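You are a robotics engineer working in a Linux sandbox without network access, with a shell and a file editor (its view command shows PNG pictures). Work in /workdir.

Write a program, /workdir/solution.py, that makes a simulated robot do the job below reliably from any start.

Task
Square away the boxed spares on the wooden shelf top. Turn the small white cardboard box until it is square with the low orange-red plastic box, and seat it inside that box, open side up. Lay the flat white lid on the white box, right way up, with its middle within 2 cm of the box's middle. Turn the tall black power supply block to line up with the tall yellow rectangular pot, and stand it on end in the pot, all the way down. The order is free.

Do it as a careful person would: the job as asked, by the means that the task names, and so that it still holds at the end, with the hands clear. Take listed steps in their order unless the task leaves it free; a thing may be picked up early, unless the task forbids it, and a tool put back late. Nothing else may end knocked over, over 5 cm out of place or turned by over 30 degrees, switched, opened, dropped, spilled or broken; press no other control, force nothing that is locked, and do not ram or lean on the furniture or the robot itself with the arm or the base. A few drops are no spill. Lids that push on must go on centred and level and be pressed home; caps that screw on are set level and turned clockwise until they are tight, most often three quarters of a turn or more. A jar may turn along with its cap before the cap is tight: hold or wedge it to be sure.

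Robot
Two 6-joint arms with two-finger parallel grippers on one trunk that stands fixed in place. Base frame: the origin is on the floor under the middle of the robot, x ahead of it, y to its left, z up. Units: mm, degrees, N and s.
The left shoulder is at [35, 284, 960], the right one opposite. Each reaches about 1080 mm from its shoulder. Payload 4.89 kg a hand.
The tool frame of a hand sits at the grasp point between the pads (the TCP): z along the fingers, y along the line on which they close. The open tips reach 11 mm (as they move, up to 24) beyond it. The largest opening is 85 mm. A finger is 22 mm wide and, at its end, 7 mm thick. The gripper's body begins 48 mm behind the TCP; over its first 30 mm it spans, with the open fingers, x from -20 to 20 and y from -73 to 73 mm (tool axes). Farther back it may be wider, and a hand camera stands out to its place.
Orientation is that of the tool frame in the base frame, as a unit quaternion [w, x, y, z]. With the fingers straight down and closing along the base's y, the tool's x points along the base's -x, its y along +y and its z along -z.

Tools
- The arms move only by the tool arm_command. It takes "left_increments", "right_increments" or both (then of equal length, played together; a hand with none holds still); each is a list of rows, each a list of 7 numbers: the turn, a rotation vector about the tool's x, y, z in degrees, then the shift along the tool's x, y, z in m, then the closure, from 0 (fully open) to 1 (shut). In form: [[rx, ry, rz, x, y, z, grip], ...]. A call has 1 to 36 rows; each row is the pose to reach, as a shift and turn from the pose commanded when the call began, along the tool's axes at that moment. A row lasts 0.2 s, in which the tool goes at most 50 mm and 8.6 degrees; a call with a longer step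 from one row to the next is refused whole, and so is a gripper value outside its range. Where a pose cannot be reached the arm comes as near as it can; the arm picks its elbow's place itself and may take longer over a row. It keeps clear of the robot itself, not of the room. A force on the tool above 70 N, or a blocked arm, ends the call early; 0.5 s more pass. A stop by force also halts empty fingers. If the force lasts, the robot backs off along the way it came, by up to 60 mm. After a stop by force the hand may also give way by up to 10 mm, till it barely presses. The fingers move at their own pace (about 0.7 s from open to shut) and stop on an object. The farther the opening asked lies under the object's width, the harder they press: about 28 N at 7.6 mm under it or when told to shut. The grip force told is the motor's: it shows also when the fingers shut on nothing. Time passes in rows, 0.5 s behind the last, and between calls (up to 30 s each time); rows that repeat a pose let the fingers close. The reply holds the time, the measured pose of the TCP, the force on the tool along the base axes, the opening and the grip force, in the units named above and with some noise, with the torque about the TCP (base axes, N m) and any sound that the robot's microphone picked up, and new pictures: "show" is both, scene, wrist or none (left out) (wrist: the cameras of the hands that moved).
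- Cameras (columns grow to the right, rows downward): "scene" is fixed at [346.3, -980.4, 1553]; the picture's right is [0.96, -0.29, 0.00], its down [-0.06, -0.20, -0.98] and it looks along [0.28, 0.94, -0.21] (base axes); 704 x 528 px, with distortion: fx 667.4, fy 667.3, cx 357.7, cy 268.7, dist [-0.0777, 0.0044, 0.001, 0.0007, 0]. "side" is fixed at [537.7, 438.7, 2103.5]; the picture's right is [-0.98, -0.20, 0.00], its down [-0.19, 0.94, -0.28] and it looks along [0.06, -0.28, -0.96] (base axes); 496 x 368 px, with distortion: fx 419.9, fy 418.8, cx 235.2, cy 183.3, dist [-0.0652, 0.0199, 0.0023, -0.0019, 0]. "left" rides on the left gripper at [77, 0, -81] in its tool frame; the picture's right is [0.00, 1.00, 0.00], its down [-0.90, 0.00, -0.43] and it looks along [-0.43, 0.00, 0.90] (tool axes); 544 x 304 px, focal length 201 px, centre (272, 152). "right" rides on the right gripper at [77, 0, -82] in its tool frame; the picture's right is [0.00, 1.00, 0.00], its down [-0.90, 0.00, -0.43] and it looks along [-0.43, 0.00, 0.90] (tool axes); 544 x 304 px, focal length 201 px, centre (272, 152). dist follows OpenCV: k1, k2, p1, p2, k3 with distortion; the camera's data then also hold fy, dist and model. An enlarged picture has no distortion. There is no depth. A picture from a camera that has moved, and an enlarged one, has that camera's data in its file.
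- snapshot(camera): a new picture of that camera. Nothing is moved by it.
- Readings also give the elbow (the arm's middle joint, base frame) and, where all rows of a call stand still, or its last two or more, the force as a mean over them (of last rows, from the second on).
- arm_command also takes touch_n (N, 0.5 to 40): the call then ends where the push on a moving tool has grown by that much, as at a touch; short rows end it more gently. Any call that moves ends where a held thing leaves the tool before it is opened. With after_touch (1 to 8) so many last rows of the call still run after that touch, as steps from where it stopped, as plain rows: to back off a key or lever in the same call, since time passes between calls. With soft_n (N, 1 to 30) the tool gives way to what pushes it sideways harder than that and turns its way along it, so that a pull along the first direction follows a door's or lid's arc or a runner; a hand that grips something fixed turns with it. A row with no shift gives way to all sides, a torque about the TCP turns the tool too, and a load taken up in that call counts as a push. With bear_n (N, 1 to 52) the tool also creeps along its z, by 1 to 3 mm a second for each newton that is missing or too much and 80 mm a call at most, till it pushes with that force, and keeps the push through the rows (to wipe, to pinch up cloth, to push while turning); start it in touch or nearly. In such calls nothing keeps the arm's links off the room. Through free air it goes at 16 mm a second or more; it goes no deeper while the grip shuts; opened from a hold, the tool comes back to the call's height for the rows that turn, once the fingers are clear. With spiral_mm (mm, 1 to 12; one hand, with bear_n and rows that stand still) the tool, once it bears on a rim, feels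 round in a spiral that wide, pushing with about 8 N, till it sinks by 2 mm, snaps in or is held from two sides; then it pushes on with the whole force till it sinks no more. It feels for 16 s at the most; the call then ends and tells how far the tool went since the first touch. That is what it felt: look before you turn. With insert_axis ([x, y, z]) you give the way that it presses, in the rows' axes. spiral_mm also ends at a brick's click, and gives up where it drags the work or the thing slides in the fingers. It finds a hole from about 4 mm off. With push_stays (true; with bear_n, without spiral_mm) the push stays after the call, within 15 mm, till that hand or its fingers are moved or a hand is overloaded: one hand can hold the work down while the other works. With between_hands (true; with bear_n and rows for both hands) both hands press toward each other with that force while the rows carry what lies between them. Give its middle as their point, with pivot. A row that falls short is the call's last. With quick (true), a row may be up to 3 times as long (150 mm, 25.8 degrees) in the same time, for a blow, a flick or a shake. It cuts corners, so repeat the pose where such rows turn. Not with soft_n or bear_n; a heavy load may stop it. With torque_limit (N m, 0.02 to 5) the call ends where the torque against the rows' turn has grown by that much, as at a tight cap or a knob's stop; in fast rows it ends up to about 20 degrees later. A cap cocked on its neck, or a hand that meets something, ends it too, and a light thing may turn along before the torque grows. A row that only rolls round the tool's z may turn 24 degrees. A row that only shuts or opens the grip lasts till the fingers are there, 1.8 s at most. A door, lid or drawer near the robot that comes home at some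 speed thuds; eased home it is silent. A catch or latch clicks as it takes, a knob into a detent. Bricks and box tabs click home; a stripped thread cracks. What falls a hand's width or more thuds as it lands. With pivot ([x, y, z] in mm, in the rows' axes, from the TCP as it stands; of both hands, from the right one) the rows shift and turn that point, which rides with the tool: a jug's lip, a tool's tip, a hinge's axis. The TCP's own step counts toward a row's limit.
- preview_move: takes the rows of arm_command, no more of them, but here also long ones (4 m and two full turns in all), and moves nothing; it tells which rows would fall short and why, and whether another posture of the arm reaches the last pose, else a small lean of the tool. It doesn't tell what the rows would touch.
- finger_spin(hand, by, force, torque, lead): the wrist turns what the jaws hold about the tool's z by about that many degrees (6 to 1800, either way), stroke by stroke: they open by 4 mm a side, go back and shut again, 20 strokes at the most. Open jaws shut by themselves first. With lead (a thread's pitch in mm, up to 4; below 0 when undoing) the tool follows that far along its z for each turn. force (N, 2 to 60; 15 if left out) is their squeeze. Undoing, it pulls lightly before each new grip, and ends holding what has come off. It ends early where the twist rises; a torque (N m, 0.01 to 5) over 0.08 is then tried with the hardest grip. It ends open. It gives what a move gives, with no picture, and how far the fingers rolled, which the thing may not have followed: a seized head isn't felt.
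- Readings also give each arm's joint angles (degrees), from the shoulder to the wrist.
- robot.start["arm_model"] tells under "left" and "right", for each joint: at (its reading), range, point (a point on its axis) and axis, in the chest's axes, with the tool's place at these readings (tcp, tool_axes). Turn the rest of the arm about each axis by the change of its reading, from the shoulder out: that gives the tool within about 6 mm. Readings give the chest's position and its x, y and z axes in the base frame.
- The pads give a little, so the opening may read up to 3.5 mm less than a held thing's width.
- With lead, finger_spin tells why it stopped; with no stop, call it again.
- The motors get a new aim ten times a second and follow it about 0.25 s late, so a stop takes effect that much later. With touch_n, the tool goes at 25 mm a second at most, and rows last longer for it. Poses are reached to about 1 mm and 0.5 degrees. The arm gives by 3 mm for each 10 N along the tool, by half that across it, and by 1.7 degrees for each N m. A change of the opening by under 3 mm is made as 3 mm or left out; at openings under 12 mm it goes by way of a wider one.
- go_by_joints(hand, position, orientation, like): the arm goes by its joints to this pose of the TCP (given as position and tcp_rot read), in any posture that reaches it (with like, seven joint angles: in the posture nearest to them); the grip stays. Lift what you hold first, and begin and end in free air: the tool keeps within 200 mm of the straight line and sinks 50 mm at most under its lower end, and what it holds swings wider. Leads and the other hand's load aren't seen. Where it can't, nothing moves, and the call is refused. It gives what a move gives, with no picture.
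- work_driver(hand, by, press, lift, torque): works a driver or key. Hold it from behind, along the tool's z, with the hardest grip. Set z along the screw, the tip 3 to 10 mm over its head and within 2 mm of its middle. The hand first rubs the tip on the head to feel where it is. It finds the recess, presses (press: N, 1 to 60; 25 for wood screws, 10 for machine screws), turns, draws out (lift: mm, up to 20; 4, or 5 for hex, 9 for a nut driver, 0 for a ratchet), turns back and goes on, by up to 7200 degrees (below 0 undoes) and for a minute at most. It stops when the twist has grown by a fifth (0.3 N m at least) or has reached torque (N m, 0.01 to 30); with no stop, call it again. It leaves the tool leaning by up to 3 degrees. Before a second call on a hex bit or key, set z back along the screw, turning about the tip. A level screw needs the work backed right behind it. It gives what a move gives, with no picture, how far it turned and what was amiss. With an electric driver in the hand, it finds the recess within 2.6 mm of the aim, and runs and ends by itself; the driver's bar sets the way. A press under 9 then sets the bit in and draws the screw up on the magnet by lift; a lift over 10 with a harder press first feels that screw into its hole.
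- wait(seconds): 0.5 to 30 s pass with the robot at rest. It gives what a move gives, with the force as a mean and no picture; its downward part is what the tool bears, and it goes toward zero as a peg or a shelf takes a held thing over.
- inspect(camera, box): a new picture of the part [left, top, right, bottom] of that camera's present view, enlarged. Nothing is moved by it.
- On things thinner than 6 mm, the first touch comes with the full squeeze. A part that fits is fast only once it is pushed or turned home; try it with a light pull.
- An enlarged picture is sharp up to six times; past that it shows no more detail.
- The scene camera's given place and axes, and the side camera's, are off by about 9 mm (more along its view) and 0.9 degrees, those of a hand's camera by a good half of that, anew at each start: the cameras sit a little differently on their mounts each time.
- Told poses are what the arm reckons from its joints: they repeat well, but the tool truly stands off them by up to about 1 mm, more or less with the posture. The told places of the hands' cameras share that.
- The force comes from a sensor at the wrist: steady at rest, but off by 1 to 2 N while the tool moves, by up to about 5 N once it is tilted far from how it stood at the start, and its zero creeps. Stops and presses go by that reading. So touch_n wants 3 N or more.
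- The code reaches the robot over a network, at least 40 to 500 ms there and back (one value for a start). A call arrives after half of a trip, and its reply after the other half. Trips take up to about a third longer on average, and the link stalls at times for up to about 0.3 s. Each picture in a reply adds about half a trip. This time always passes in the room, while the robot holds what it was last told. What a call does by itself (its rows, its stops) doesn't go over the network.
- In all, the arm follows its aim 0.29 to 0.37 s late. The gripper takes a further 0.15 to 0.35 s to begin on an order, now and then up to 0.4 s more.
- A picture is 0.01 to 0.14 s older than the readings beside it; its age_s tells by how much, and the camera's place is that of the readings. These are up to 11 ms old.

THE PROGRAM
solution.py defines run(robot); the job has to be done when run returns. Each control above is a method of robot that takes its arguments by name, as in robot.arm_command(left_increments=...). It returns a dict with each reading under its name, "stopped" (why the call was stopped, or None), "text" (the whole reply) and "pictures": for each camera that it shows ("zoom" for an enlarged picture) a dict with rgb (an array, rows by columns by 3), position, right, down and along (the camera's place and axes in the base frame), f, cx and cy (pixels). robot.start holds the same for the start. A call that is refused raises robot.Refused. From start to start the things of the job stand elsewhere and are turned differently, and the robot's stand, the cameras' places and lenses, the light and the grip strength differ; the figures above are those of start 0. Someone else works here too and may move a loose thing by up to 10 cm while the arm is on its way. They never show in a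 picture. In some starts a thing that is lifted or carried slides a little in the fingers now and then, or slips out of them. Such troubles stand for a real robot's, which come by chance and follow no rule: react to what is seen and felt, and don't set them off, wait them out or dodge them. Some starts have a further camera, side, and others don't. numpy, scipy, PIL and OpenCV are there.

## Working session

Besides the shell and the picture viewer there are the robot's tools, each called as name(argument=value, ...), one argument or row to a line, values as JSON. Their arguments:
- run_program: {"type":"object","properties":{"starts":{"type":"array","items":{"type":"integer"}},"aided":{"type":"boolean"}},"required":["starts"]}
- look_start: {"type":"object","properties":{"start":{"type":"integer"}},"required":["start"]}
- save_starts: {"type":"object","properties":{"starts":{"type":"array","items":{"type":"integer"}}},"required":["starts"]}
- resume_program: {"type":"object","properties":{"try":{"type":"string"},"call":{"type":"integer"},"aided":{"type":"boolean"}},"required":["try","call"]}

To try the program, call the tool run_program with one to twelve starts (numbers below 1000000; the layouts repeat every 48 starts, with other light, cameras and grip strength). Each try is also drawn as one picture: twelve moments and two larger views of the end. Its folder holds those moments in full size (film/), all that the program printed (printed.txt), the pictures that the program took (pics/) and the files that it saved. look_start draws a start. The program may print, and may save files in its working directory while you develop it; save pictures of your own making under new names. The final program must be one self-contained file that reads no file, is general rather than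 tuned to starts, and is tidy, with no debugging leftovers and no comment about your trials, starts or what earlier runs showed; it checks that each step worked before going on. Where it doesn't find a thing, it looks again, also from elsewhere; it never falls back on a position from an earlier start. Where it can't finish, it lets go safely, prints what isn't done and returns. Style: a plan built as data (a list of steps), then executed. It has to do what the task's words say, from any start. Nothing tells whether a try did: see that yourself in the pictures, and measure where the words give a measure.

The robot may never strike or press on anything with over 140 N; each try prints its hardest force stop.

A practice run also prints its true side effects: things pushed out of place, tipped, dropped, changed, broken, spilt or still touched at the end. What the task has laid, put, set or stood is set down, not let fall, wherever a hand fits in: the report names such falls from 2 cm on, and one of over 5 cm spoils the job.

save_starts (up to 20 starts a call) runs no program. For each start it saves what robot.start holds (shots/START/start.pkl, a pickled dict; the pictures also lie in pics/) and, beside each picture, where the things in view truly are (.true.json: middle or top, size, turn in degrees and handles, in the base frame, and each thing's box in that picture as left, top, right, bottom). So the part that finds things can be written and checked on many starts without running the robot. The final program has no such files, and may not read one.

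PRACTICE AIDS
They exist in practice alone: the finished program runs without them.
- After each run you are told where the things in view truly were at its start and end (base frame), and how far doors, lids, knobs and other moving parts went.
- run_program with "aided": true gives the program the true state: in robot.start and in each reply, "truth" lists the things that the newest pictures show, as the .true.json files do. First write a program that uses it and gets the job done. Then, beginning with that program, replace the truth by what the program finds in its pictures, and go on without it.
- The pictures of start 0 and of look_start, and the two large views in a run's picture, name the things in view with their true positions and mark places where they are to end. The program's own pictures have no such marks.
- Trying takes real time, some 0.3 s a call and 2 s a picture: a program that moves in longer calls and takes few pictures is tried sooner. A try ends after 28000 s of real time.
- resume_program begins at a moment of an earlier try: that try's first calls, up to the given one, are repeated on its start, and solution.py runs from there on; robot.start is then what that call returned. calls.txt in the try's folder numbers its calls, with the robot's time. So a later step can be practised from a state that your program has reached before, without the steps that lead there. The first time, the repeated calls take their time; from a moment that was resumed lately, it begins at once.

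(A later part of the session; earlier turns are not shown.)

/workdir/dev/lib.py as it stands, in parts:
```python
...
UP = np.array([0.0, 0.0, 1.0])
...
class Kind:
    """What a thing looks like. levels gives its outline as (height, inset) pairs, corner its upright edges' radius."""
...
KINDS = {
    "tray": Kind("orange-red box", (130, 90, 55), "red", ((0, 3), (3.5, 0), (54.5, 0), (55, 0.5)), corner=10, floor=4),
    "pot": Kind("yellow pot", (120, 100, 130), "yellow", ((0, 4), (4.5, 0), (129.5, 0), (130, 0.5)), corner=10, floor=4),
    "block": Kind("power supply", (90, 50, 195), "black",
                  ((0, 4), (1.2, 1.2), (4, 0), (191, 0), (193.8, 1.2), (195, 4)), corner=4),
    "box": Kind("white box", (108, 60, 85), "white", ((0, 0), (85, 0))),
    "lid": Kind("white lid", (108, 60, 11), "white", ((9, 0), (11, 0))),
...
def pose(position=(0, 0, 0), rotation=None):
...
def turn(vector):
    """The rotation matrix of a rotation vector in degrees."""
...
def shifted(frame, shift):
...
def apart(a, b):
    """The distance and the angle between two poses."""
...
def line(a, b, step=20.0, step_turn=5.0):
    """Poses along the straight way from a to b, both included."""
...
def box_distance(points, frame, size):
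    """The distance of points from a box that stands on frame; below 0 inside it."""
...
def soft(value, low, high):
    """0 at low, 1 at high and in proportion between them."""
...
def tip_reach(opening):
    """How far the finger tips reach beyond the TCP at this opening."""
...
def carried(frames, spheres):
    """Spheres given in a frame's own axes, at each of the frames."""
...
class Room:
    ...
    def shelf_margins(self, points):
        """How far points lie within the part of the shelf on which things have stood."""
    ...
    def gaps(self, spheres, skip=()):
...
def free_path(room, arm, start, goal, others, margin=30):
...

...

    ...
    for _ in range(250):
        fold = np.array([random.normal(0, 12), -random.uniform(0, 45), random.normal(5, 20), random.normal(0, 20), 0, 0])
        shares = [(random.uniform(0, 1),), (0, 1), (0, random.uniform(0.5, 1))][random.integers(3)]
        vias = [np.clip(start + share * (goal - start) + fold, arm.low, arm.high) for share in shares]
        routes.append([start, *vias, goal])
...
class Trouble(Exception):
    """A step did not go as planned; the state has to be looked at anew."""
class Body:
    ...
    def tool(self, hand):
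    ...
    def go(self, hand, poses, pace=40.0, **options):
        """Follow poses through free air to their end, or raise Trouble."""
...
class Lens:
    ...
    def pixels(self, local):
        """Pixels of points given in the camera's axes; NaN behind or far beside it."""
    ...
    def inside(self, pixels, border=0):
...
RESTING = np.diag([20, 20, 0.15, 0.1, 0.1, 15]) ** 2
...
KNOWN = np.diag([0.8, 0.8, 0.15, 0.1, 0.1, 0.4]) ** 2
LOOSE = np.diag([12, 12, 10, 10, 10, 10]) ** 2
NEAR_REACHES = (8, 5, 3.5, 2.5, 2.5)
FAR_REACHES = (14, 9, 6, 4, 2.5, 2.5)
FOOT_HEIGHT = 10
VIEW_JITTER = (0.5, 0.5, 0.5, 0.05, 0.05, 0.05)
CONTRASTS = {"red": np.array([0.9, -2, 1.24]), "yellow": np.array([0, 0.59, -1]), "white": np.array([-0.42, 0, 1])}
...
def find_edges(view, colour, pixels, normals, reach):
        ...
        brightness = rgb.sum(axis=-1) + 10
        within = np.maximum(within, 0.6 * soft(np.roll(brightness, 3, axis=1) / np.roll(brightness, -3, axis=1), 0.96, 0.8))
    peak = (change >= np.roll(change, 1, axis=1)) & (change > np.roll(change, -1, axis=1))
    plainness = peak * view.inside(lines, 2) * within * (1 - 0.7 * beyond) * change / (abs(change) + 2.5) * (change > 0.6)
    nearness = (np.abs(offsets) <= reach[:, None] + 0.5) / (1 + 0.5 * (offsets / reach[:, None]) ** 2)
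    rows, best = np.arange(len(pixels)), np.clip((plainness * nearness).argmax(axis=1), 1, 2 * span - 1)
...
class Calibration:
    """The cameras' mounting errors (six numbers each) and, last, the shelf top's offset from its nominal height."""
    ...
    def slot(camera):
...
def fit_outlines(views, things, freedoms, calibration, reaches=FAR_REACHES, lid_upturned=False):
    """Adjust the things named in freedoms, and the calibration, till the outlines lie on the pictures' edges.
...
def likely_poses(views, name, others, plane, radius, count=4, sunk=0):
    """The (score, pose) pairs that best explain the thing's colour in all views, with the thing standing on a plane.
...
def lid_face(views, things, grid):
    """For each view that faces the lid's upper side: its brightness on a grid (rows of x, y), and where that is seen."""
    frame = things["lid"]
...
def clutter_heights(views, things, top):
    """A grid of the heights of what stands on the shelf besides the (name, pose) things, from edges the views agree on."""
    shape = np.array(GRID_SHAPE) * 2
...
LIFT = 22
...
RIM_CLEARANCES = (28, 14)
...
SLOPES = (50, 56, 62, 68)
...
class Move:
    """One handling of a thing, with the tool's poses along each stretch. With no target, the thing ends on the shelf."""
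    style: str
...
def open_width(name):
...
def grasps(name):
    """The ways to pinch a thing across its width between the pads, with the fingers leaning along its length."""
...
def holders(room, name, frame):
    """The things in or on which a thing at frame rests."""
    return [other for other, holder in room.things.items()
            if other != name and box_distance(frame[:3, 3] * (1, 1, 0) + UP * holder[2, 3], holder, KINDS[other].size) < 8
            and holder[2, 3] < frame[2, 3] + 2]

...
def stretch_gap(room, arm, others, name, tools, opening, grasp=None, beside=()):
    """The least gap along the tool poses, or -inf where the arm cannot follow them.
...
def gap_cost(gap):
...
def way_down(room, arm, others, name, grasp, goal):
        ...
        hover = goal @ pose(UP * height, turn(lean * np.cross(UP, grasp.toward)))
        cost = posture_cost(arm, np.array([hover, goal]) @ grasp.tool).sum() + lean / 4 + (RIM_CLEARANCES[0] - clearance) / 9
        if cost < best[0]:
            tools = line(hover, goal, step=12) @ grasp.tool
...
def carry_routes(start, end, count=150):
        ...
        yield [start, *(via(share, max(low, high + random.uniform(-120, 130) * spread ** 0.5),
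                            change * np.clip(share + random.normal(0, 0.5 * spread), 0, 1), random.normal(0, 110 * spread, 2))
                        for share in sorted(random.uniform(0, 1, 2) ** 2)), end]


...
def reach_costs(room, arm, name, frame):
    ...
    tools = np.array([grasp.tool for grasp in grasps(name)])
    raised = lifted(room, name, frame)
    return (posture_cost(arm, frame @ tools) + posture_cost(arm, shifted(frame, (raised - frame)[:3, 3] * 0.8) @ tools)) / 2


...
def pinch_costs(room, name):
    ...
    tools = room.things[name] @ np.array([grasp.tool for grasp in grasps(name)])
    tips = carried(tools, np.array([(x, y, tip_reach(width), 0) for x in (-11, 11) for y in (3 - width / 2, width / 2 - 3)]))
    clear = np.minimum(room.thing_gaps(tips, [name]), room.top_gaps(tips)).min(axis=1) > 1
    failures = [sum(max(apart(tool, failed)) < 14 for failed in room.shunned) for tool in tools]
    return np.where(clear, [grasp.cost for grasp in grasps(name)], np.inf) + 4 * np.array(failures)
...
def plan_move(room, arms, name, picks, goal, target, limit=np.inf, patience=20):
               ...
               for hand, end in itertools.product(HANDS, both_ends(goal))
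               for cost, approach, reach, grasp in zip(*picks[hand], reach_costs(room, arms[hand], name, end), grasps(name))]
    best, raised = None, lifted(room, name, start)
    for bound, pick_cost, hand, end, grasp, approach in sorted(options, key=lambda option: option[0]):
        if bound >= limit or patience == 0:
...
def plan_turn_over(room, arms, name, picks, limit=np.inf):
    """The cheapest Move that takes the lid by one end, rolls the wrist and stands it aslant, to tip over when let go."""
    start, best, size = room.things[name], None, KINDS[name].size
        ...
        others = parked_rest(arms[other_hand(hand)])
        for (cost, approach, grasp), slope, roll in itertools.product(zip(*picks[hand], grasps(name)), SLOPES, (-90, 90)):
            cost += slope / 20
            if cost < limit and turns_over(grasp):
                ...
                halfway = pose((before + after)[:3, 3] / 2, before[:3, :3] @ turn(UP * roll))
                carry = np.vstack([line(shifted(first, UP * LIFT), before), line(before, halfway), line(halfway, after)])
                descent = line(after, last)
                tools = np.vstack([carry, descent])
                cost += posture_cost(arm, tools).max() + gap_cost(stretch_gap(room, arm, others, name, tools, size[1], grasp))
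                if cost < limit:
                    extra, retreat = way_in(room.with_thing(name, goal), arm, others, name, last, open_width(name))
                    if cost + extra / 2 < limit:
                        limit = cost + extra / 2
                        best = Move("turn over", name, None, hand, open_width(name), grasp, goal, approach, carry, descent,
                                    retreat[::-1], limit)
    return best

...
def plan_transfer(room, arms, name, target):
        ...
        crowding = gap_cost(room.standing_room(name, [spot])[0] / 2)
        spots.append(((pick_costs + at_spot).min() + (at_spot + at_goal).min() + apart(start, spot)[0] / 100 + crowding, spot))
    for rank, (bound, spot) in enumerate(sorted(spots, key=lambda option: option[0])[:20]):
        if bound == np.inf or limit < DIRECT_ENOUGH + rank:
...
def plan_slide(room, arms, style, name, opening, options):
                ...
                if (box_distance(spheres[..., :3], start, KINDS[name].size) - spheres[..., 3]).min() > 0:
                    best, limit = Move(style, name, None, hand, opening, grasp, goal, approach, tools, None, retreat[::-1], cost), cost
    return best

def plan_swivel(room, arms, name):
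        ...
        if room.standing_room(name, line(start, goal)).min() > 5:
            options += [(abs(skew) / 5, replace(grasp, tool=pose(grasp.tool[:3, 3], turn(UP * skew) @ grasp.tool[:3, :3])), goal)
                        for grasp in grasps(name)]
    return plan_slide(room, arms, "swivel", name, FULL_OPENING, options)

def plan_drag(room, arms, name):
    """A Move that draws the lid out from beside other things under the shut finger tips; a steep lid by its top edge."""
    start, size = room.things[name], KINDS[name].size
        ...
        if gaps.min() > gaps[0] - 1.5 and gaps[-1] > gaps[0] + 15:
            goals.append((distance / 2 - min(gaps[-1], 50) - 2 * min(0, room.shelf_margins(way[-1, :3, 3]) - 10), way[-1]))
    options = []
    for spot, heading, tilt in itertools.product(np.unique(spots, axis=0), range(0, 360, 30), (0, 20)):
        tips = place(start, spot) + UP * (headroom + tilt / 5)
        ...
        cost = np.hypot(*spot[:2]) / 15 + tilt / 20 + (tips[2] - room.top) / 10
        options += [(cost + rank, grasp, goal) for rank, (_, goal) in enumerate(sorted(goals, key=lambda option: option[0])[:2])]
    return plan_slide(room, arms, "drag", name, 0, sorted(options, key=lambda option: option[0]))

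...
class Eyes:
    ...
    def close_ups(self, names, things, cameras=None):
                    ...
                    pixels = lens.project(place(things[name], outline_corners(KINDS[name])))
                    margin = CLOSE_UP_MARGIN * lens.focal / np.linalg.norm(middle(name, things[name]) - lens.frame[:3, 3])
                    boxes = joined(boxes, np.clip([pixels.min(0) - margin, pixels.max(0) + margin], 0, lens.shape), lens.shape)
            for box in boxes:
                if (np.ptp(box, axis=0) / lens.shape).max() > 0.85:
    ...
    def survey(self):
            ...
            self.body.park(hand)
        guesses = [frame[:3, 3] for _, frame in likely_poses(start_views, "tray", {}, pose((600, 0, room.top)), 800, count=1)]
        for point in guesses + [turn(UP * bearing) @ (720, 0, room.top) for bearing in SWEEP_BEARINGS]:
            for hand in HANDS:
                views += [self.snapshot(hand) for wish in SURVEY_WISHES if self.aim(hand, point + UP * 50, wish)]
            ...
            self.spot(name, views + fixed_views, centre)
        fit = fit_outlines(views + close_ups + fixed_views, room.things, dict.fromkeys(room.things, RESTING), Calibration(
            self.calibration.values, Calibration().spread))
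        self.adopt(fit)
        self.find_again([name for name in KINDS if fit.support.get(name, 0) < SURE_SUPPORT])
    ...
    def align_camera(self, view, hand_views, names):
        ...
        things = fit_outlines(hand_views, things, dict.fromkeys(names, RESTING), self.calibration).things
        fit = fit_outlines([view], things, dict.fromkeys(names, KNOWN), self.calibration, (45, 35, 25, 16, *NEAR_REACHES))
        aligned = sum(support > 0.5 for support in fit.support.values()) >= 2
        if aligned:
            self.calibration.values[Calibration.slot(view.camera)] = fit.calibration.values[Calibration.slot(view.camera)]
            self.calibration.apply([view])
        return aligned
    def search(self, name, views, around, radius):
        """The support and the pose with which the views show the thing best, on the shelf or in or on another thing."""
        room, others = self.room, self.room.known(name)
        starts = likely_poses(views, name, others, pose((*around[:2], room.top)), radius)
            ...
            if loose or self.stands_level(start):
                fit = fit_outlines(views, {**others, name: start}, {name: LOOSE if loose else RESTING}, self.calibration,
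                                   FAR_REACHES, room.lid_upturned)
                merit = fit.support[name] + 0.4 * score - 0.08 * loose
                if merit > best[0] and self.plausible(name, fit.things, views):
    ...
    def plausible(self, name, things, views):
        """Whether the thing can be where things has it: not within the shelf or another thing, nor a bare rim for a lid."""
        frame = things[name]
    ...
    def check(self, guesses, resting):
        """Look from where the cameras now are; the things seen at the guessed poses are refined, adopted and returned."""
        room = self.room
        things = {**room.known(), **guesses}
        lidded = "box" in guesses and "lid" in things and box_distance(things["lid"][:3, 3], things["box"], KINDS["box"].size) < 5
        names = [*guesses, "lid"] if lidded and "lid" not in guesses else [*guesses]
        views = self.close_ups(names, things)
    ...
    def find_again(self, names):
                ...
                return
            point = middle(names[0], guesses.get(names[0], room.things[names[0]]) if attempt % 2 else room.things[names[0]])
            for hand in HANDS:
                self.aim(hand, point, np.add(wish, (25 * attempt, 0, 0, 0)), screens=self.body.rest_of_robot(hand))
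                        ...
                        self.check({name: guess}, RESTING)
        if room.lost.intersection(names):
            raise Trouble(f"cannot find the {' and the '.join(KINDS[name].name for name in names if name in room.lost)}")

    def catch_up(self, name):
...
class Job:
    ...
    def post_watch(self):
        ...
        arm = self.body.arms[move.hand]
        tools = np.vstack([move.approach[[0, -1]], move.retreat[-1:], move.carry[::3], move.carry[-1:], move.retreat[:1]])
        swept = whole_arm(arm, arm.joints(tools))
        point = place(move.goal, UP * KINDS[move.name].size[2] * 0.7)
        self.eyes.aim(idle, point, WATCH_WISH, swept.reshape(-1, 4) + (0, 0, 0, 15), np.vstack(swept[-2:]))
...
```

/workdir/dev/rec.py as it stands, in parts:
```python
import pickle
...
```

```bash
cd /workdir && cp dev/lib.py /tmp/lib_before.py && cp -r dev/src dev/src_bak2 && cat > /tmp/fmt.py <<'EOF'
import glob
files={f:open(f).read() for f in sorted(glob.glob('/workdir/dev/src/*.py'))}
def rep(a,b):
    hits=[f for f,s in files.items() if a in s]
    assert len(hits)==1 and files[hits[0]].count(a)==1,(a,hits)
    files[hits[0]]=files[hits[0]].replace(a,b)
rep('''    "tray": Kind("orange-red box", (130, 90, 55), "red", ((0, 3), (3.5, 0), (54.5, 0), (55, 0.5)), corner=10, floor=4),
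    "pot": Kind("yellow pot", (120, 100, 130), "yellow", ((0, 4), (4.5, 0), (129.5, 0), (130, 0.5)), corner=10, floor=4),
''','''    "tray": Kind("orange-red box", (130, 90, 55), "red",
                 ((0, 3), (3.5, 0), (54.5, 0), (55, 0.5)), corner=10, floor=4),
    "pot": Kind("yellow pot", (120, 100, 130), "yellow",
                ((0, 4), (4.5, 0), (129.5, 0), (130, 0.5)), corner=10, floor=4),
''')
rep('''        fold = np.array([random.normal(0, 12), -random.uniform(0, 45), random.normal(5, 20), random.normal(0, 20), 0, 0])
''','''        fold = np.array([random.normal(0, 12), -random.uniform(0, 45), random.normal(5, 20), random.normal(0, 20),
                         0, 0])
''')
rep('''        within = np.maximum(within, 0.6 * soft(np.roll(brightness, 3, axis=1) / np.roll(brightness, -3, axis=1), 0.96, 0.8))
''','''        darkening = np.roll(brightness, 3, axis=1) / np.roll(brightness, -3, axis=1)
        within = np.maximum(within, 0.6 * soft(darkening, 0.96, 0.8))
''')
rep('''    plainness = peak * view.inside(lines, 2) * within * (1 - 0.7 * beyond) * change / (abs(change) + 2.5) * (change > 0.6)
''','''    plainness = peak * view.inside(lines, 2) * within * (1 - 0.7 * beyond) \\
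        * change / (abs(change) + 2.5) * (change > 0.6)
''')
rep('''    """For each view that faces the lid's upper side: its brightness on a grid (rows of x, y), and where that is seen."""''',
    '''    """For each view that faces the lid's upper side: its brightness on a grid of x, y, and where that is seen."""''')
rep('''    """A grid of the heights of what stands on the shelf besides the (name, pose) things, from edges the views agree on."""''',
    '''    """A grid of the heights of what stands on the shelf besides the (name, pose) things, from edges in the views."""''')
rep('''    """One handling of a thing, with the tool's poses along each stretch. With no target, the thing ends on the shelf."""''',
    '''    """One handling of a thing, with the tool's poses along each stretch. With no target, it ends on the shelf."""''')
rep('''    return [other for other, holder in room.things.items()
            if other != name and box_distance(frame[:3, 3] * (1, 1, 0) + UP * holder[2, 3], holder, KINDS[other].size) < 8
''','''    return [other for other, holder in room.things.items() if other != name
            and box_distance(frame[:3, 3] * (1, 1, 0) + UP * holder[2, 3], holder, KINDS[other].size) < 8
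''')
rep('''        cost = posture_cost(arm, np.array([hover, goal]) @ grasp.tool).sum() + lean / 4 + (RIM_CLEARANCES[0] - clearance) / 9
''','''        cost = posture_cost(arm, np.array([hover, goal]) @ grasp.tool).sum() \\
            + lean / 4 + (RIM_CLEARANCES[0] - clearance) / 9
''')
rep('''                            change * np.clip(share + random.normal(0, 0.5 * spread), 0, 1), random.normal(0, 110 * spread, 2))
''','''                            change * np.clip(share + random.normal(0, 0.5 * spread), 0, 1),
                            random.normal(0, 110 * spread, 2))
''')
rep('''    raised = lifted(room, name, frame)
    return (posture_cost(arm, frame @ tools) + posture_cost(arm, shifted(frame, (raised - frame)[:3, 3] * 0.8) @ tools)) / 2
''','''    above = shifted(frame, (lifted(room, name, frame) - frame)[:3, 3] * 0.8)
    return (posture_cost(arm, frame @ tools) + posture_cost(arm, above @ tools)) / 2
''')
rep('''    tips = carried(tools, np.array([(x, y, tip_reach(width), 0) for x in (-11, 11) for y in (3 - width / 2, width / 2 - 3)]))
''','''    tips = carried(tools, np.array([(x, y, tip_reach(width), 0)
                                    for x in (-11, 11) for y in (3 - width / 2, width / 2 - 3)]))
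''')
rep('''               for cost, approach, reach, grasp in zip(*picks[hand], reach_costs(room, arms[hand], name, end), grasps(name))]
''','''               for cost, approach, reach, grasp
               in zip(*picks[hand], reach_costs(room, arms[hand], name, end), grasps(name))]
''')
rep('''    """The cheapest Move that takes the lid by one end, rolls the wrist and stands it aslant, to tip over when let go."""''',
    '''    """The cheapest Move that takes the lid by one end, rolls the wrist and stands it aslant, to tip over."""''')
rep('''        for (cost, approach, grasp), slope, roll in itertools.product(zip(*picks[hand], grasps(name)), SLOPES, (-90, 90)):
''','''        options = itertools.product(zip(*picks[hand], grasps(name)), SLOPES, (-90, 90))
        for (cost, approach, grasp), slope, roll in options:
''')
rep('''                carry = np.vstack([line(shifted(first, UP * LIFT), before), line(before, halfway), line(halfway, after)])
''','''                carry = np.vstack([line(shifted(first, UP * LIFT), before), line(before, halfway),
                                   line(halfway, after)])
''')
rep('''                cost += posture_cost(arm, tools).max() + gap_cost(stretch_gap(room, arm, others, name, tools, size[1], grasp))
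''','''                cost += posture_cost(arm, tools).max() \\
                    + gap_cost(stretch_gap(room, arm, others, name, tools, size[1], grasp))
''')
rep('''                        best = Move("turn over", name, None, hand, open_width(name), grasp, goal, approach, carry, descent,
                                    retreat[::-1], limit)
''','''                        best = Move("turn over", name, None, hand, open_width(name), grasp, goal,
                                    approach, carry, descent, retreat[::-1], limit)
''')
rep('''        spots.append(((pick_costs + at_spot).min() + (at_spot + at_goal).min() + apart(start, spot)[0] / 100 + crowding, spot))
''','''        bound = (pick_costs + at_spot).min() + (at_spot + at_goal).min() + apart(start, spot)[0] / 100 + crowding
        spots.append((bound, spot))
''')
rep('''                    best, limit = Move(style, name, None, hand, opening, grasp, goal, approach, tools, None, retreat[::-1], cost), cost
''','''                    limit = cost
                    best = Move(style, name, None, hand, opening, grasp, goal,
                                approach, tools, None, retreat[::-1], limit)
''')
rep('''            options += [(abs(skew) / 5, replace(grasp, tool=pose(grasp.tool[:3, 3], turn(UP * skew) @ grasp.tool[:3, :3])), goal)
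                        for grasp in grasps(name)]
''','''            for grasp in grasps(name):
                askew = pose(grasp.tool[:3, 3], turn(UP * skew) @ grasp.tool[:3, :3])
                options.append((abs(skew) / 5, replace(grasp, tool=askew), goal))
''')
rep('''    """A Move that draws the lid out from beside other things under the shut finger tips; a steep lid by its top edge."""''',
    '''    """A Move that draws the lid away from other things under the shut finger tips; a steep lid by its top edge."""''')
rep('''            goals.append((distance / 2 - min(gaps[-1], 50) - 2 * min(0, room.shelf_margins(way[-1, :3, 3]) - 10), way[-1]))
    options = []
''','''            overhang = max(0, 10 - room.shelf_margins(way[-1, :3, 3]))
            goals.append((distance / 2 - min(gaps[-1], 50) + 2 * overhang, way[-1]))
    goals, options = sorted(goals, key=lambda option: option[0])[:2], []
''')
rep('''        options += [(cost + rank, grasp, goal) for rank, (_, goal) in enumerate(sorted(goals, key=lambda option: option[0])[:2])]
''','''        options += [(cost + rank, grasp, goal) for rank, (_, goal) in enumerate(goals)]
''')
rep('''                    margin = CLOSE_UP_MARGIN * lens.focal / np.linalg.norm(middle(name, things[name]) - lens.frame[:3, 3])
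                    boxes = joined(boxes, np.clip([pixels.min(0) - margin, pixels.max(0) + margin], 0, lens.shape), lens.shape)
''','''                    distance = np.linalg.norm(middle(name, things[name]) - lens.frame[:3, 3])
                    margin = CLOSE_UP_MARGIN * lens.focal / distance
                    box = np.clip([pixels.min(0) - margin, pixels.max(0) + margin], 0, lens.shape)
                    boxes = joined(boxes, box, lens.shape)
''')
rep('''        guesses = [frame[:3, 3] for _, frame in likely_poses(start_views, "tray", {}, pose((600, 0, room.top)), 800, count=1)]
''','''        guesses = [frame[:3, 3] for _, frame
                   in likely_poses(start_views, "tray", {}, pose((600, 0, room.top)), 800, count=1)]
''')
rep('''        fit = fit_outlines(views + close_ups + fixed_views, room.things, dict.fromkeys(room.things, RESTING), Calibration(
            self.calibration.values, Calibration().spread))
''','''        fit = fit_outlines(views + close_ups + fixed_views, room.things, dict.fromkeys(room.things, RESTING),
                           Calibration(self.calibration.values))
''')
rep('''        fit = fit_outlines([view], things, dict.fromkeys(names, KNOWN), self.calibration, (45, 35, 25, 16, *NEAR_REACHES))
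''','''        fit = fit_outlines([view], things, dict.fromkeys(names, KNOWN), self.calibration, WIDE_REACHES)
''')
rep('''FAR_REACHES = (14, 9, 6, 4, 2.5, 2.5)
''','''FAR_REACHES = (14, 9, 6, 4, 2.5, 2.5)
WIDE_REACHES = (45, 35, 25, 16, *NEAR_REACHES)
''')
rep('''            self.calibration.values[Calibration.slot(view.camera)] = fit.calibration.values[Calibration.slot(view.camera)]
''','''            slot = Calibration.slot(view.camera)
            self.calibration.values[slot] = fit.calibration.values[slot]
''')
rep('''        """The support and the pose with which the views show the thing best, on the shelf or in or on another thing."""
''','''        """The support and the pose with which the views show the thing best, on the shelf or in or on another."""
''') if '''        """The support and the pose with which the views show the thing best, on the shelf or in or on another thing."""
''' in ''.join(files.values()) else None
rep('''                fit = fit_outlines(views, {**others, name: start}, {name: LOOSE if loose else RESTING}, self.calibration,
                                   FAR_REACHES, room.lid_upturned)
''','''                fit = fit_outlines(views, {**others, name: start}, {name: LOOSE if loose else RESTING},
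                                   self.calibration, FAR_REACHES, room.lid_upturned)
''')
rep('''        """Whether the thing can be where things has it: not within the shelf or another thing, nor a bare rim for a lid."""''',
    '''        """Whether the thing can be where things has it: not within the shelf or another thing, nor a bare rim."""''')
rep('''        """Look from where the cameras now are; the things seen at the guessed poses are refined, adopted and returned."""''',
    '''        """Look from where the cameras are; the things seen at the guessed poses are refined, adopted and returned."""''')
rep('''        lidded = "box" in guesses and "lid" in things and box_distance(things["lid"][:3, 3], things["box"], KINDS["box"].size) < 5
''','''        lidded = "box" in guesses and "lid" in things \\
            and box_distance(things["lid"][:3, 3], things["box"], KINDS["box"].size) < 5
''')
rep('''            point = middle(names[0], guesses.get(names[0], room.things[names[0]]) if attempt % 2 else room.things[names[0]])
''','''            last_seen = room.things[names[0]]
            point = middle(names[0], guesses.get(names[0], last_seen) if attempt % 2 else last_seen)
''')
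rep('''        if room.lost.intersection(names):
            raise Trouble(f"cannot find the {' and the '.join(KINDS[name].name for name in names if name in room.lost)}")
''','''        missing = [KINDS[name].name for name in names if name in room.lost]
        if missing:
            raise Trouble(f"cannot find the {' and the '.join(missing)}")
''')
rep('''        tools = np.vstack([move.approach[[0, -1]], move.retreat[-1:], move.carry[::3], move.carry[-1:], move.retreat[:1]])
''','''        tools = np.vstack([move.approach[[0, -1]], move.retreat[-1:], move.carry[::3], move.carry[-1:],
                           move.retreat[:1]])
''')
for f,s in files.items():
    open(f,'w').write(s)
EOF
python /tmp/fmt.py && cat > dev/build.sh <<'EOF'
#!/bin/bash
cd /workdir; python - <<'PY'
import glob
open('dev/lib.py','w').write('\n\n\n'.join(open(f).read().strip('\n') for f in sorted(glob.glob('dev/src/*.py')))+'\n')
PY
EOF
dev/build.sh && python dev/lint.py dev/lib.py && diff <(python -c "import ast;print(ast.unparse(ast.parse(open('/tmp/lib_before.py').read())))") <(python -c "import ast;print(ast.unparse(ast.parse(open('dev/lib.py').read())))") | cut -c1-220; sed -n 1,26p dev/lib.py; grep -n -B3 -A2 '^# ----' dev/lib.py | head -90
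```

```text
unused top run
undefined set()
long []
551a552
> WIDE_REACHES = (45, 35, 25, 16, *NEAR_REACHES)
618c619,620
<         within = np.maximum(within, 0.6 * soft(np.roll(brightness, 3, axis=1) / np.roll(brightness, -3, axis=1), 0.96, 0.8))
---
>         darkening = np.roll(brightness, 3, axis=1) / np.roll(brightness, -3, axis=1)
>         within = np.maximum(within, 0.6 * soft(darkening, 0.96, 0.8))
754c756
<     """For each view that faces the lid's upper side: its brightness on a grid (rows of x, y), and where that is seen."""
---
>     """For each view that faces the lid's upper side: its brightness on a grid of x, y, and where that is seen."""
786c788
<     """A grid of the heights of what stands on the shelf besides the (name, pose) things, from edges the views agree on."""
---
>     """A grid of the heights of what stands on the shelf besides the (name, pose) things, from edges in the views."""
843c845
<     """One handling of a thing, with the tool's poses along each stretch. With no target, the thing ends on the shelf."""
---
>     """One handling of a thing, with the tool's poses along each stretch. With no target, it ends on the shelf."""
1027,1028c1029,1030
<     raised = lifted(room, name, frame)
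<     return (posture_cost(arm, frame @ tools) + posture_cost(arm, shifted(frame, (raised - frame)[:3, 3] * 0.8) @ tools)) / 2
---
>     above = shifted(frame, (lifted(room, name, frame) - frame)[:3, 3] * 0.8)
>     return (posture_cost(arm, frame @ tools) + posture_cost(arm, above @ tools)) / 2
1073c1075
<     """The cheapest Move that takes the lid by one end, rolls the wrist and stands it aslant, to tip over when let go."""
---
>     """The cheapest Move that takes the lid by one end, rolls the wrist and stands it aslant, to tip over."""
1080c1082,1083
<         for (cost, approach, grasp), slope, roll in itertools.product(zip(*picks[hand], grasps(name)), SLOPES, (-90, 90)):
---
>         options = itertools.product(zip(*picks[hand], grasps(name)), SLOPES, (-90, 90))
>         for (cost, approach, grasp), slope, roll in options:
1136c1139,1140
<         spots.append(((pick_costs + at_spot).min() + (at_spot + at_goal).min() + apart(start, spot)[0] / 100 + crowding, spot))
---
>         bound = (pick_costs + at_spot).min() + (at_spot + at_goal).min() + apart(start, spot)[0] / 100 + crowding
>         spots.append((bound, spot))
1163c1167,1168
<                     best, limit = (Move(style, name, None, hand, opening, grasp, goal, approach, tools, None, retreat[::-1], cost), cost)
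---
>                     limit = cost
>                     best = Move(style, name, None, hand, opening, grasp, goal, approach, tools, None, retreat[::-1], limit)
1174c1179,1181
<             options += [(abs(skew) / 5, replace(grasp, tool=pose(grasp.tool[:3, 3], turn(UP * skew) @ grasp.tool[:3, :3])), goal) for grasp in grasps(name)]
---
>             for grasp in grasps(name):
>                 askew = pose(grasp.tool[:3, 3], turn(UP * skew) @ grasp.tool[:3, :3])
>                 options.append((abs(skew) / 5, replace(grasp, tool=askew), goal))
1178c1185
<     """A Move that draws the lid out from beside other things under the shut finger tips; a steep lid by its top edge."""
---
>     """A Move that draws the lid away from other things under the shut finger tips; a steep lid by its top edge."""
1192,1193c1199,1201
<             goals.append((distance / 2 - min(gaps[-1], 50) - 2 * min(0, room.shelf_margins(way[-1, :3, 3]) - 10), way[-1]))
<     options = []
---
>             overhang = max(0, 10 - room.shelf_margins(way[-1, :3, 3]))
>             goals.append((distance / 2 - min(gaps[-1], 50) + 2 * overhang, way[-1]))
>     goals, options = (sorted(goals, key=lambda option: option[0])[:2], [])
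1198c1206
<         options += [(cost + rank, grasp, goal) for rank, (_, goal) in enumerate(sorted(goals, key=lambda option: option[0])[:2])]
---
>         options += [(cost + rank, grasp, goal) for rank, (_, goal) in enumerate(goals)]
1271,1272c1279,1282
<                     margin = CLOSE_UP_MARGIN * lens.focal / np.linalg.norm(middle(name, things[name]) - lens.frame[:3, 3])
<                     boxes = joined(boxes, np.clip([pixels.min(0) - margin, pixels.max(0) + margin], 0, lens.shape), lens.shape)
---
>                     distance = np.linalg.norm(middle(name, things[name]) - lens.frame[:3, 3])
>                     margin = CLOSE_UP_MARGIN * lens.focal / distance
>                     box = np.clip([pixels.min(0) - margin, pixels.max(0) + margin], 0, lens.shape)
>                     boxes = joined(boxes, box, lens.shape)
1335c1345
<         fit = fit_outlines(views + close_ups + fixed_views, room.things, dict.fromkeys(room.things, RESTING), Calibration(self.calibration.values, Calibration().spread))
---
>         fit = fit_outlines(views + close_ups + fixed_views, room.things, dict.fromkeys(room.things, RESTING), Calibration(self.calibration.values))
1346c1356
<         fit = fit_outlines([view], things, dict.fromkeys(names, KNOWN), self.calibration, (45, 35, 25, 16, *NEAR_REACHES))
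---
>         fit = fit_outlines([view], things, dict.fromkeys(names, KNOWN), self.calibration, WIDE_REACHES)
1349c1359,1360
<             self.calibration.values[Calibration.slot(view.camera)] = fit.calibration.values[Calibration.slot(view.camera)]
---
>             slot = Calibration.slot(view.camera)
>             self.calibration.values[slot] = fit.calibration.values[slot]
1354c1365
<         """The support and the pose with which the views show the thing best, on the shelf or in or on another thing."""
---
>         """The support and the pose with which the views show the thing best, on the shelf or in or on another."""
1394c1405
<         """Whether the thing can be where things has it: not within the shelf or another thing, nor a bare rim for a lid."""
---
>         """Whether the thing can be where things has it: not within the shelf or another thing, nor a bare rim."""
1411c1422
<         """Look from where the cameras now are; the things seen at the guessed poses are refined, adopted and returned."""
---
>         """Look from where the cameras are; the things seen at the guessed poses are refined, adopted and returned."""
1452c1463,1464
<             point = middle(names[0], guesses.get(names[0], room.things[names[0]]) if attempt % 2 else room.things[names[0]])
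---
>             last_seen = room.things[names[0]]
>             point = middle(names[0], guesses.get(names[0], last_seen) if attempt % 2 else last_seen)
1464,1465c1476,1478
<         if room.lost.intersection(names):
<             raise Trouble(f"cannot find the {' and the '.join((KINDS[name].name for name in names if name in room.lost))}")
---
>         missing = [KINDS[name].name for name in names if name in room.lost]
>         if missing:
>             raise Trouble(f"cannot find the {' and the '.join(missing)}")
"""Square away the boxed spares: block into the pot, white box into the red box, lid on top.

Lengths are in mm and angles in degrees. A pose is a 4x4 matrix in the base frame. A thing's frame
lies in the middle of its underside, with x along its longer level side and z up.
"""
import copy
import functools
import itertools
from dataclasses import dataclass, field, replace

import cv2
import numpy as np
from scipy import ndimage
from scipy.linalg import block_diag
from scipy.spatial import ConvexHull
from scipy.spatial.distance import cdist
from scipy.spatial.transform import Rotation, Slerp

HANDS = ("left", "right")
UP = np.array([0.0, 0.0, 1.0])


@dataclass(frozen=True)
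class Kind:
    """What a thing looks like. levels gives its outline as (height, inset) pairs, corner its upright edges' radius."""
    name: str
48-FULL_OPENING = 85.0
49-
50-
51:# ---------------------------------------------------------------- geometry
52-
53-def pose(position=(0, 0, 0), rotation=None):
--
131-    return np.clip((value - low) / (high - low), 0, 1)
132-
133-
134:# ---------------------------------------------------------------- the arms
135-
136-MOVING_JOINTS = [0, 1, 3, 4, 5, 6]
--
254-    return np.concatenate([centres, np.broadcast_to(spheres[:, 3:], centres.shape[:2] + (1,))], axis=2)
255-
256-
257:# ---------------------------------------------------------------- what is in the way
258-
259-CLUTTER_HEIGHT = 205
--
404-    return None
405-
406-
407:# ---------------------------------------------------------------- moving
408-
409-class Trouble(Exception):
--
504-    return rows
505-
506-
507:# ---------------------------------------------------------------- where to look from
508-
509-AIM_ABOVE_AXIS = 9
--
543-    return None
544-
545-
546:# ---------------------------------------------------------------- pictures
547-
548-CAMERAS = ("left", "right", "scene", "side")
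--
638-        self.rgb *= WOOD / self.wood
639-
640-
641:# ---------------------------------------------------------------- fitting outlines
642-
643-RESTING = np.diag([20, 20, 0.15, 0.1, 0.1, 15]) ** 2
--
824-               {name: np.sqrt(np.diag(spread)[slots[:3]].sum()) for name, slots in thing_slots.items()})
825-
826-
827:# ---------------------------------------------------------------- searching
828-
829-SEARCH_STEP = 5.0
--
951-    return shared / (count * (count - 1) + 4) * (count >= 4)
952-
953-
954:# ---------------------------------------------------------------- planning a move
955-
956-PLUG_DEPTH = 8
--
1411-    return None
1412-
1413-
1414:# ---------------------------------------------------------------- looking
1415-
1416-SURVEY_WISHES = ((500, 40, 50, -20), (470, 30, 10, -70), (450, 35, -30, -80))
--
1729-    return boxes + [box]
1730-
1731-
1732:# ---------------------------------------------------------------- the job
1733-
1734-@dataclass(frozen=True)
```

```bash
cd /workdir && rm -rf runs/*/pics && cat > solution.py <<'EOF'
import sys; sys.path.insert(0,'/workdir/dev')
import dbg
dbg.NO_SIDE=True
from dbg import run
EOF
```

```text
(no output)
```

run_program(
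  starts=[77],
  aided=true,
)

```text
start 77: the program ran to its end; ended at 360 s after 267 calls; force stops 0; side effects: none; picture: runs/034_start77/film.png
truly, at the start (base frame, mm): small box middle [573.0, 128.0, 1142.0], turned -69.0 degrees; orange case top [775.0, 47.0, 1104.0], turned -63.0 degrees; small box lid middle [559.0, 366.0, 1105.0], turned 15.0 degrees; spare power supply middle [784.0, -169.0, 1197.0], turned -144.0 degrees; yellow case top [902.0, -45.0, 1104.0], turned -47.0 degrees
truly, at the end (base frame, mm): small box middle [774.0, 46.0, 1146.0], turned -63.0 degrees; orange case top [775.0, 47.0, 1104.0], turned -63.0 degrees; small box lid middle [775.0, 46.0, 1186.0], turned 117.0 degrees; spare power supply middle [902.0, -45.0, 1201.0], turned -47.0 degrees; yellow case top [902.0, -45.0, 1104.0], turned -47.0 degrees
```

run_program(
  starts=[78,79,80,81,82,83,96,97],
  aided=true,
)

```text
start 78: the program ran to its end; ended at 248 s after 235 calls; force stops 0; side effects: none; picture: runs/035_start78/film.png
truly, at the start (base frame, mm): small box middle [791.0, 89.0, 1142.0], turned -25.0 degrees; orange case top [800.0, -46.0, 1104.0], turned 9.0 degrees; small box lid middle [820.0, 229.0, 1105.0], turned -30.0 degrees; spare power supply middle [659.0, -39.0, 1197.0], turned -170.0 degrees; yellow case top [746.0, -228.0, 1104.0], turned 132.0 degrees; storage pot middle [746.0, -228.0, 1165.0], turned 132.0 degrees
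truly, at the end (base frame, mm): small box middle [800.0, -46.0, 1146.0], turned 9.0 degrees; orange case top [800.0, -46.0, 1104.0], turned 9.0 degrees; small box lid middle [801.0, -46.0, 1191.0], turned 9.0 degrees; spare power supply middle [744.0, -229.0, 1201.0], turned 133.0 degrees; yellow case top [746.0, -228.0, 1104.0], turned 132.0 degrees
Not done: lay the lid on the white box.

start 79: the program ran to its end; ended at 716 s after 399 calls; force stops 0; side effects: none; picture: runs/035_start79/film.png
truly, at the start (base frame, mm): small box middle [531.0, -339.0, 1142.0], turned 58.0 degrees; orange case top [505.0, -505.0, 1104.0], turned -87.0 degrees; small box lid middle [739.0, -210.0, 1105.0], turned -30.0 degrees; spare power supply middle [372.0, -730.0, 1197.0], turned -106.0 degrees; yellow case top [540.0, -702.0, 1104.0], turned 81.0 degrees; plastic box middle [505.0, -505.0, 1127.0], turned -87.0 degrees
truly, at the end (base frame, mm): small box middle [505.0, -505.0, 1146.0], turned 93.0 degrees; orange case top [505.0, -505.0, 1104.0], turned -87.0 degrees; small box lid middle [505.0, -505.0, 1186.0], turned -87.0 degrees; spare power supply middle [540.0, -703.0, 1201.0], turned -99.0 degrees; yellow case top [540.0, -702.0, 1104.0], turned 81.0 degrees; plastic box middle [505.0, -505.0, 1127.0], turned -87.0 degrees; storage pot middle [540.0, -702.0, 1165.0], turned 81.0 degrees
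stand the power supply in the yellow pot: the power supply is not seen as it was
stand the power supply in the yellow pot: the power supply is not seen as it was
stand the power supply in the yellow pot: the power supply is not seen as it was
no free way for the right hand
stand the power supply in the yellow pot: the power supply is not seen as it was
stand the power supply in the yellow pot: the right hand did not get there: stopped in row 7 (right hand): the force on the tool changed by as much as was asked; the commanded pose now lies on the row's line, as far along as the tool got
stand the power supply in the yellow pot: the right hand did not get there: stopped in row 5 (right hand): the force on the tool changed by as much as was asked; the commanded pose now lies on the row's line, as far along as the tool got
stand the power supply in the yellow pot: the power supply is not seen as it was
no free way for the right hand
seat the white box in the orange-red box: the white box is not seen as it was

start 80: the program ran to its end; ended at 351 s after 236 calls; force stops 0; side effects: none; picture: runs/035_start80/film.png
truly, at the start (base frame, mm): small box middle [543.0, -346.0, 1142.0], turned 126.0 degrees; orange case top [509.0, -534.0, 1104.0], turned -26.0 degrees; small box lid middle [690.0, -162.0, 1105.0], turned -30.0 degrees; spare power supply middle [425.0, -715.0, 1197.0], turned -144.0 degrees; plastic box middle [509.0, -534.0, 1127.0], turned -26.0 degrees
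truly, at the end (base frame, mm): small box middle [509.0, -535.0, 1146.0], turned -26.0 degrees; orange case top [509.0, -534.0, 1104.0], turned -26.0 degrees; small box lid middle [510.0, -534.0, 1186.0], turned -26.0 degrees; spare power supply middle [591.0, -694.0, 1201.0], turned -90.0 degrees; plastic box middle [509.0, -534.0, 1127.0], turned -26.0 degrees; storage pot middle [591.0, -695.0, 1165.0], turned -90.0 degrees

start 81: the program ran to its end; ended at 269 s after 219 calls; force stops 0; side effects: none; picture: runs/035_start81/film.png
truly, at the start (base frame, mm): small box middle [566.0, 196.0, 1142.0], turned -33.0 degrees; orange case top [746.0, 92.0, 1104.0], turned -135.0 degrees; small box lid middle [527.0, 349.0, 1105.0], turned 15.0 degrees; spare power supply middle [757.0, -65.0, 1197.0], turned 5.0 degrees; yellow case top [910.0, -3.0, 1104.0], turned -45.0 degrees
truly, at the end (base frame, mm): small box middle [745.0, 92.0, 1146.0], turned 46.0 degrees; orange case top [745.0, 92.0, 1104.0], turned -135.0 degrees; small box lid middle [746.0, 92.0, 1186.0], turned 46.0 degrees; spare power supply middle [909.0, -2.0, 1201.0], turned -45.0 degrees; yellow case top [910.0, -3.0, 1104.0], turned -45.0 degrees

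start 82: the program ran to its end; ended at 360 s after 287 calls; force stops 0; side effects: none; picture: runs/035_start82/film.png
truly, at the start (base frame, mm): small box middle [561.0, 151.0, 1142.0], turned -137.0 degrees; orange case top [742.0, 41.0, 1104.0], turned 30.0 degrees; small box lid middle [531.0, 374.0, 1105.0], turned 15.0 degrees; spare power supply middle [825.0, -92.0, 1197.0], turned -134.0 degrees; yellow case top [910.0, -3.0, 1104.0], turned -45.0 degrees
truly, at the end (base frame, mm): small box middle [741.0, 42.0, 1146.0], turned -150.0 degrees; orange case top [742.0, 41.0, 1104.0], turned 30.0 degrees; small box lid middle [742.0, 41.0, 1186.0], turned 30.0 degrees; spare power supply middle [910.0, -3.0, 1201.0], turned -45.0 degrees; yellow case top [910.0, -3.0, 1104.0], turned -45.0 degrees
seat the white box in the orange-red box: the white box is not seen as it was

start 83: the program ran to its end; ended at 261 s after 220 calls; force stops 0; side effects: none; picture: runs/035_start83/film.png
truly, at the start (base frame, mm): small box middle [625.0, 161.0, 1142.0], turned 114.0 degrees; orange case top [723.0, -55.0, 1104.0], turned -131.0 degrees; small box lid middle [546.0, 284.0, 1105.0], turned 15.0 degrees; spare power supply middle [832.0, -150.0, 1197.0], turned 174.0 degrees; plastic box middle [723.0, -55.0, 1127.0], turned -131.0 degrees
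truly, at the end (base frame, mm): small box middle [723.0, -55.0, 1146.0], turned 49.0 degrees; orange case top [723.0, -55.0, 1104.0], turned -131.0 degrees; small box lid middle [723.0, -55.0, 1186.0], turned 49.0 degrees; spare power supply middle [910.0, -3.0, 1201.0], turned 135.0 degrees; yellow case top [910.0, -3.0, 1104.0], turned -45.0 degrees

start 96: the program ran to its end; ended at 461 s after 293 calls; force stops 0; side effects: old spool was pushed out of place; picture: runs/035_start96/film.png
truly, at the start (base frame, mm): small box middle [670.0, 294.0, 1142.0], turned -82.0 degrees; orange case top [737.0, 154.0, 1104.0], turned 50.0 degrees; small box lid middle [665.0, 497.0, 1105.0], turned 15.0 degrees; spare power supply middle [756.0, -70.0, 1197.0], turned -130.0 degrees; yellow case top [910.0, 68.0, 1104.0], turned -45.0 degrees; plastic box middle [737.0, 154.0, 1127.0], turned 50.0 degrees
truly, at the end (base frame, mm): small box middle [737.0, 154.0, 1146.0], turned -130.0 degrees; orange case top [736.0, 154.0, 1104.0], turned 50.0 degrees; small box lid middle [738.0, 154.0, 1186.0], turned -130.0 degrees; spare power supply middle [907.0, 65.0, 1201.0], turned -45.0 degrees; yellow case top [910.0, 68.0, 1104.0], turned -45.0 degrees
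stand the power supply in the yellow pot: the right hand did not get there: stopped in row 9 (right hand): the held thing left the tool; the commanded pose is now the measured one

start 97: the program ran to its end; ended at 414 s after 375 calls; force stops 0; side effects: none; picture: runs/035_start97/film.png
truly, at the start (base frame, mm): small box middle [617.0, 187.0, 1142.0], turned -15.0 degrees; orange case top [735.0, 101.0, 1104.0], turned 64.0 degrees; small box lid middle [590.0, 379.0, 1105.0], turned 15.0 degrees; spare power supply middle [768.0, -134.0, 1197.0], turned -161.0 degrees; yellow case top [888.0, -28.0, 1104.0], turned 132.0 degrees; plastic box middle [735.0, 101.0, 1127.0], turned 64.0 degrees
truly, at the end (base frame, mm): small box middle [737.0, 100.0, 1146.0], turned 64.0 degrees; orange case top [737.0, 100.0, 1104.0], turned 65.0 degrees; small box lid middle [737.0, 100.0, 1186.0], turned 64.0 degrees; spare power supply middle [889.0, -27.0, 1201.0], turned 132.0 degrees; yellow case top [888.0, -28.0, 1104.0], turned 132.0 degrees
seat the white box in the orange-red box: the right hand did not get there: stopped in row 9 (right hand): the held thing left the tool; the commanded pose is now the measured one
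lay the lid on the white box: the white lid has slid too far in the fingers
lay the lid on the white box: the white lid has slid too far in the fingers
```

```bash
cd /workdir && cat dev/brief.sh; W=230 dev/brief.sh runs/035_start78 | tail -60
```

```text
#!/bin/bash
for d in "$@"; do echo "== $d"; awk '/survey top/{f=1} f' $d/log.txt | grep -E "MOVE|TROUBLE|search|replan|stop|lower|failed|cpu|Error|survey|MISS|DROP|is_done True lid|follow_held False|slid ([4-9]|[1-9][0-9])\." | grep -v "changed by as much" | sed -E 's/\(([-0-9. ]+) y([-0-9.]+) t[0-9.]+\/[0-9]+\)/(\1)/g' | cut -c1-${W:-170}; done
== runs/035_start78
#50 survey top 1100.2 t=80.2
MOVE lift block  tilt 0 pot r t40 b0 z181 l0 h154 e35 c2.6 allow 0
#98 lower [-0.5 -0.7  1.2]
MOVE lift box  tilt 0 tray l t45 b0 z78 l0 h79 e35 c1.8 allow 0
#145 lower [0.6 0.1 0.5]
MOVE lift lid  tilt 0 box l t40 b4 z24 l0 h36 e33 c3.4 allow 0
#206 lower [-0.2  0.1  4.5]
cpu 30 pics 158 rss 298
```

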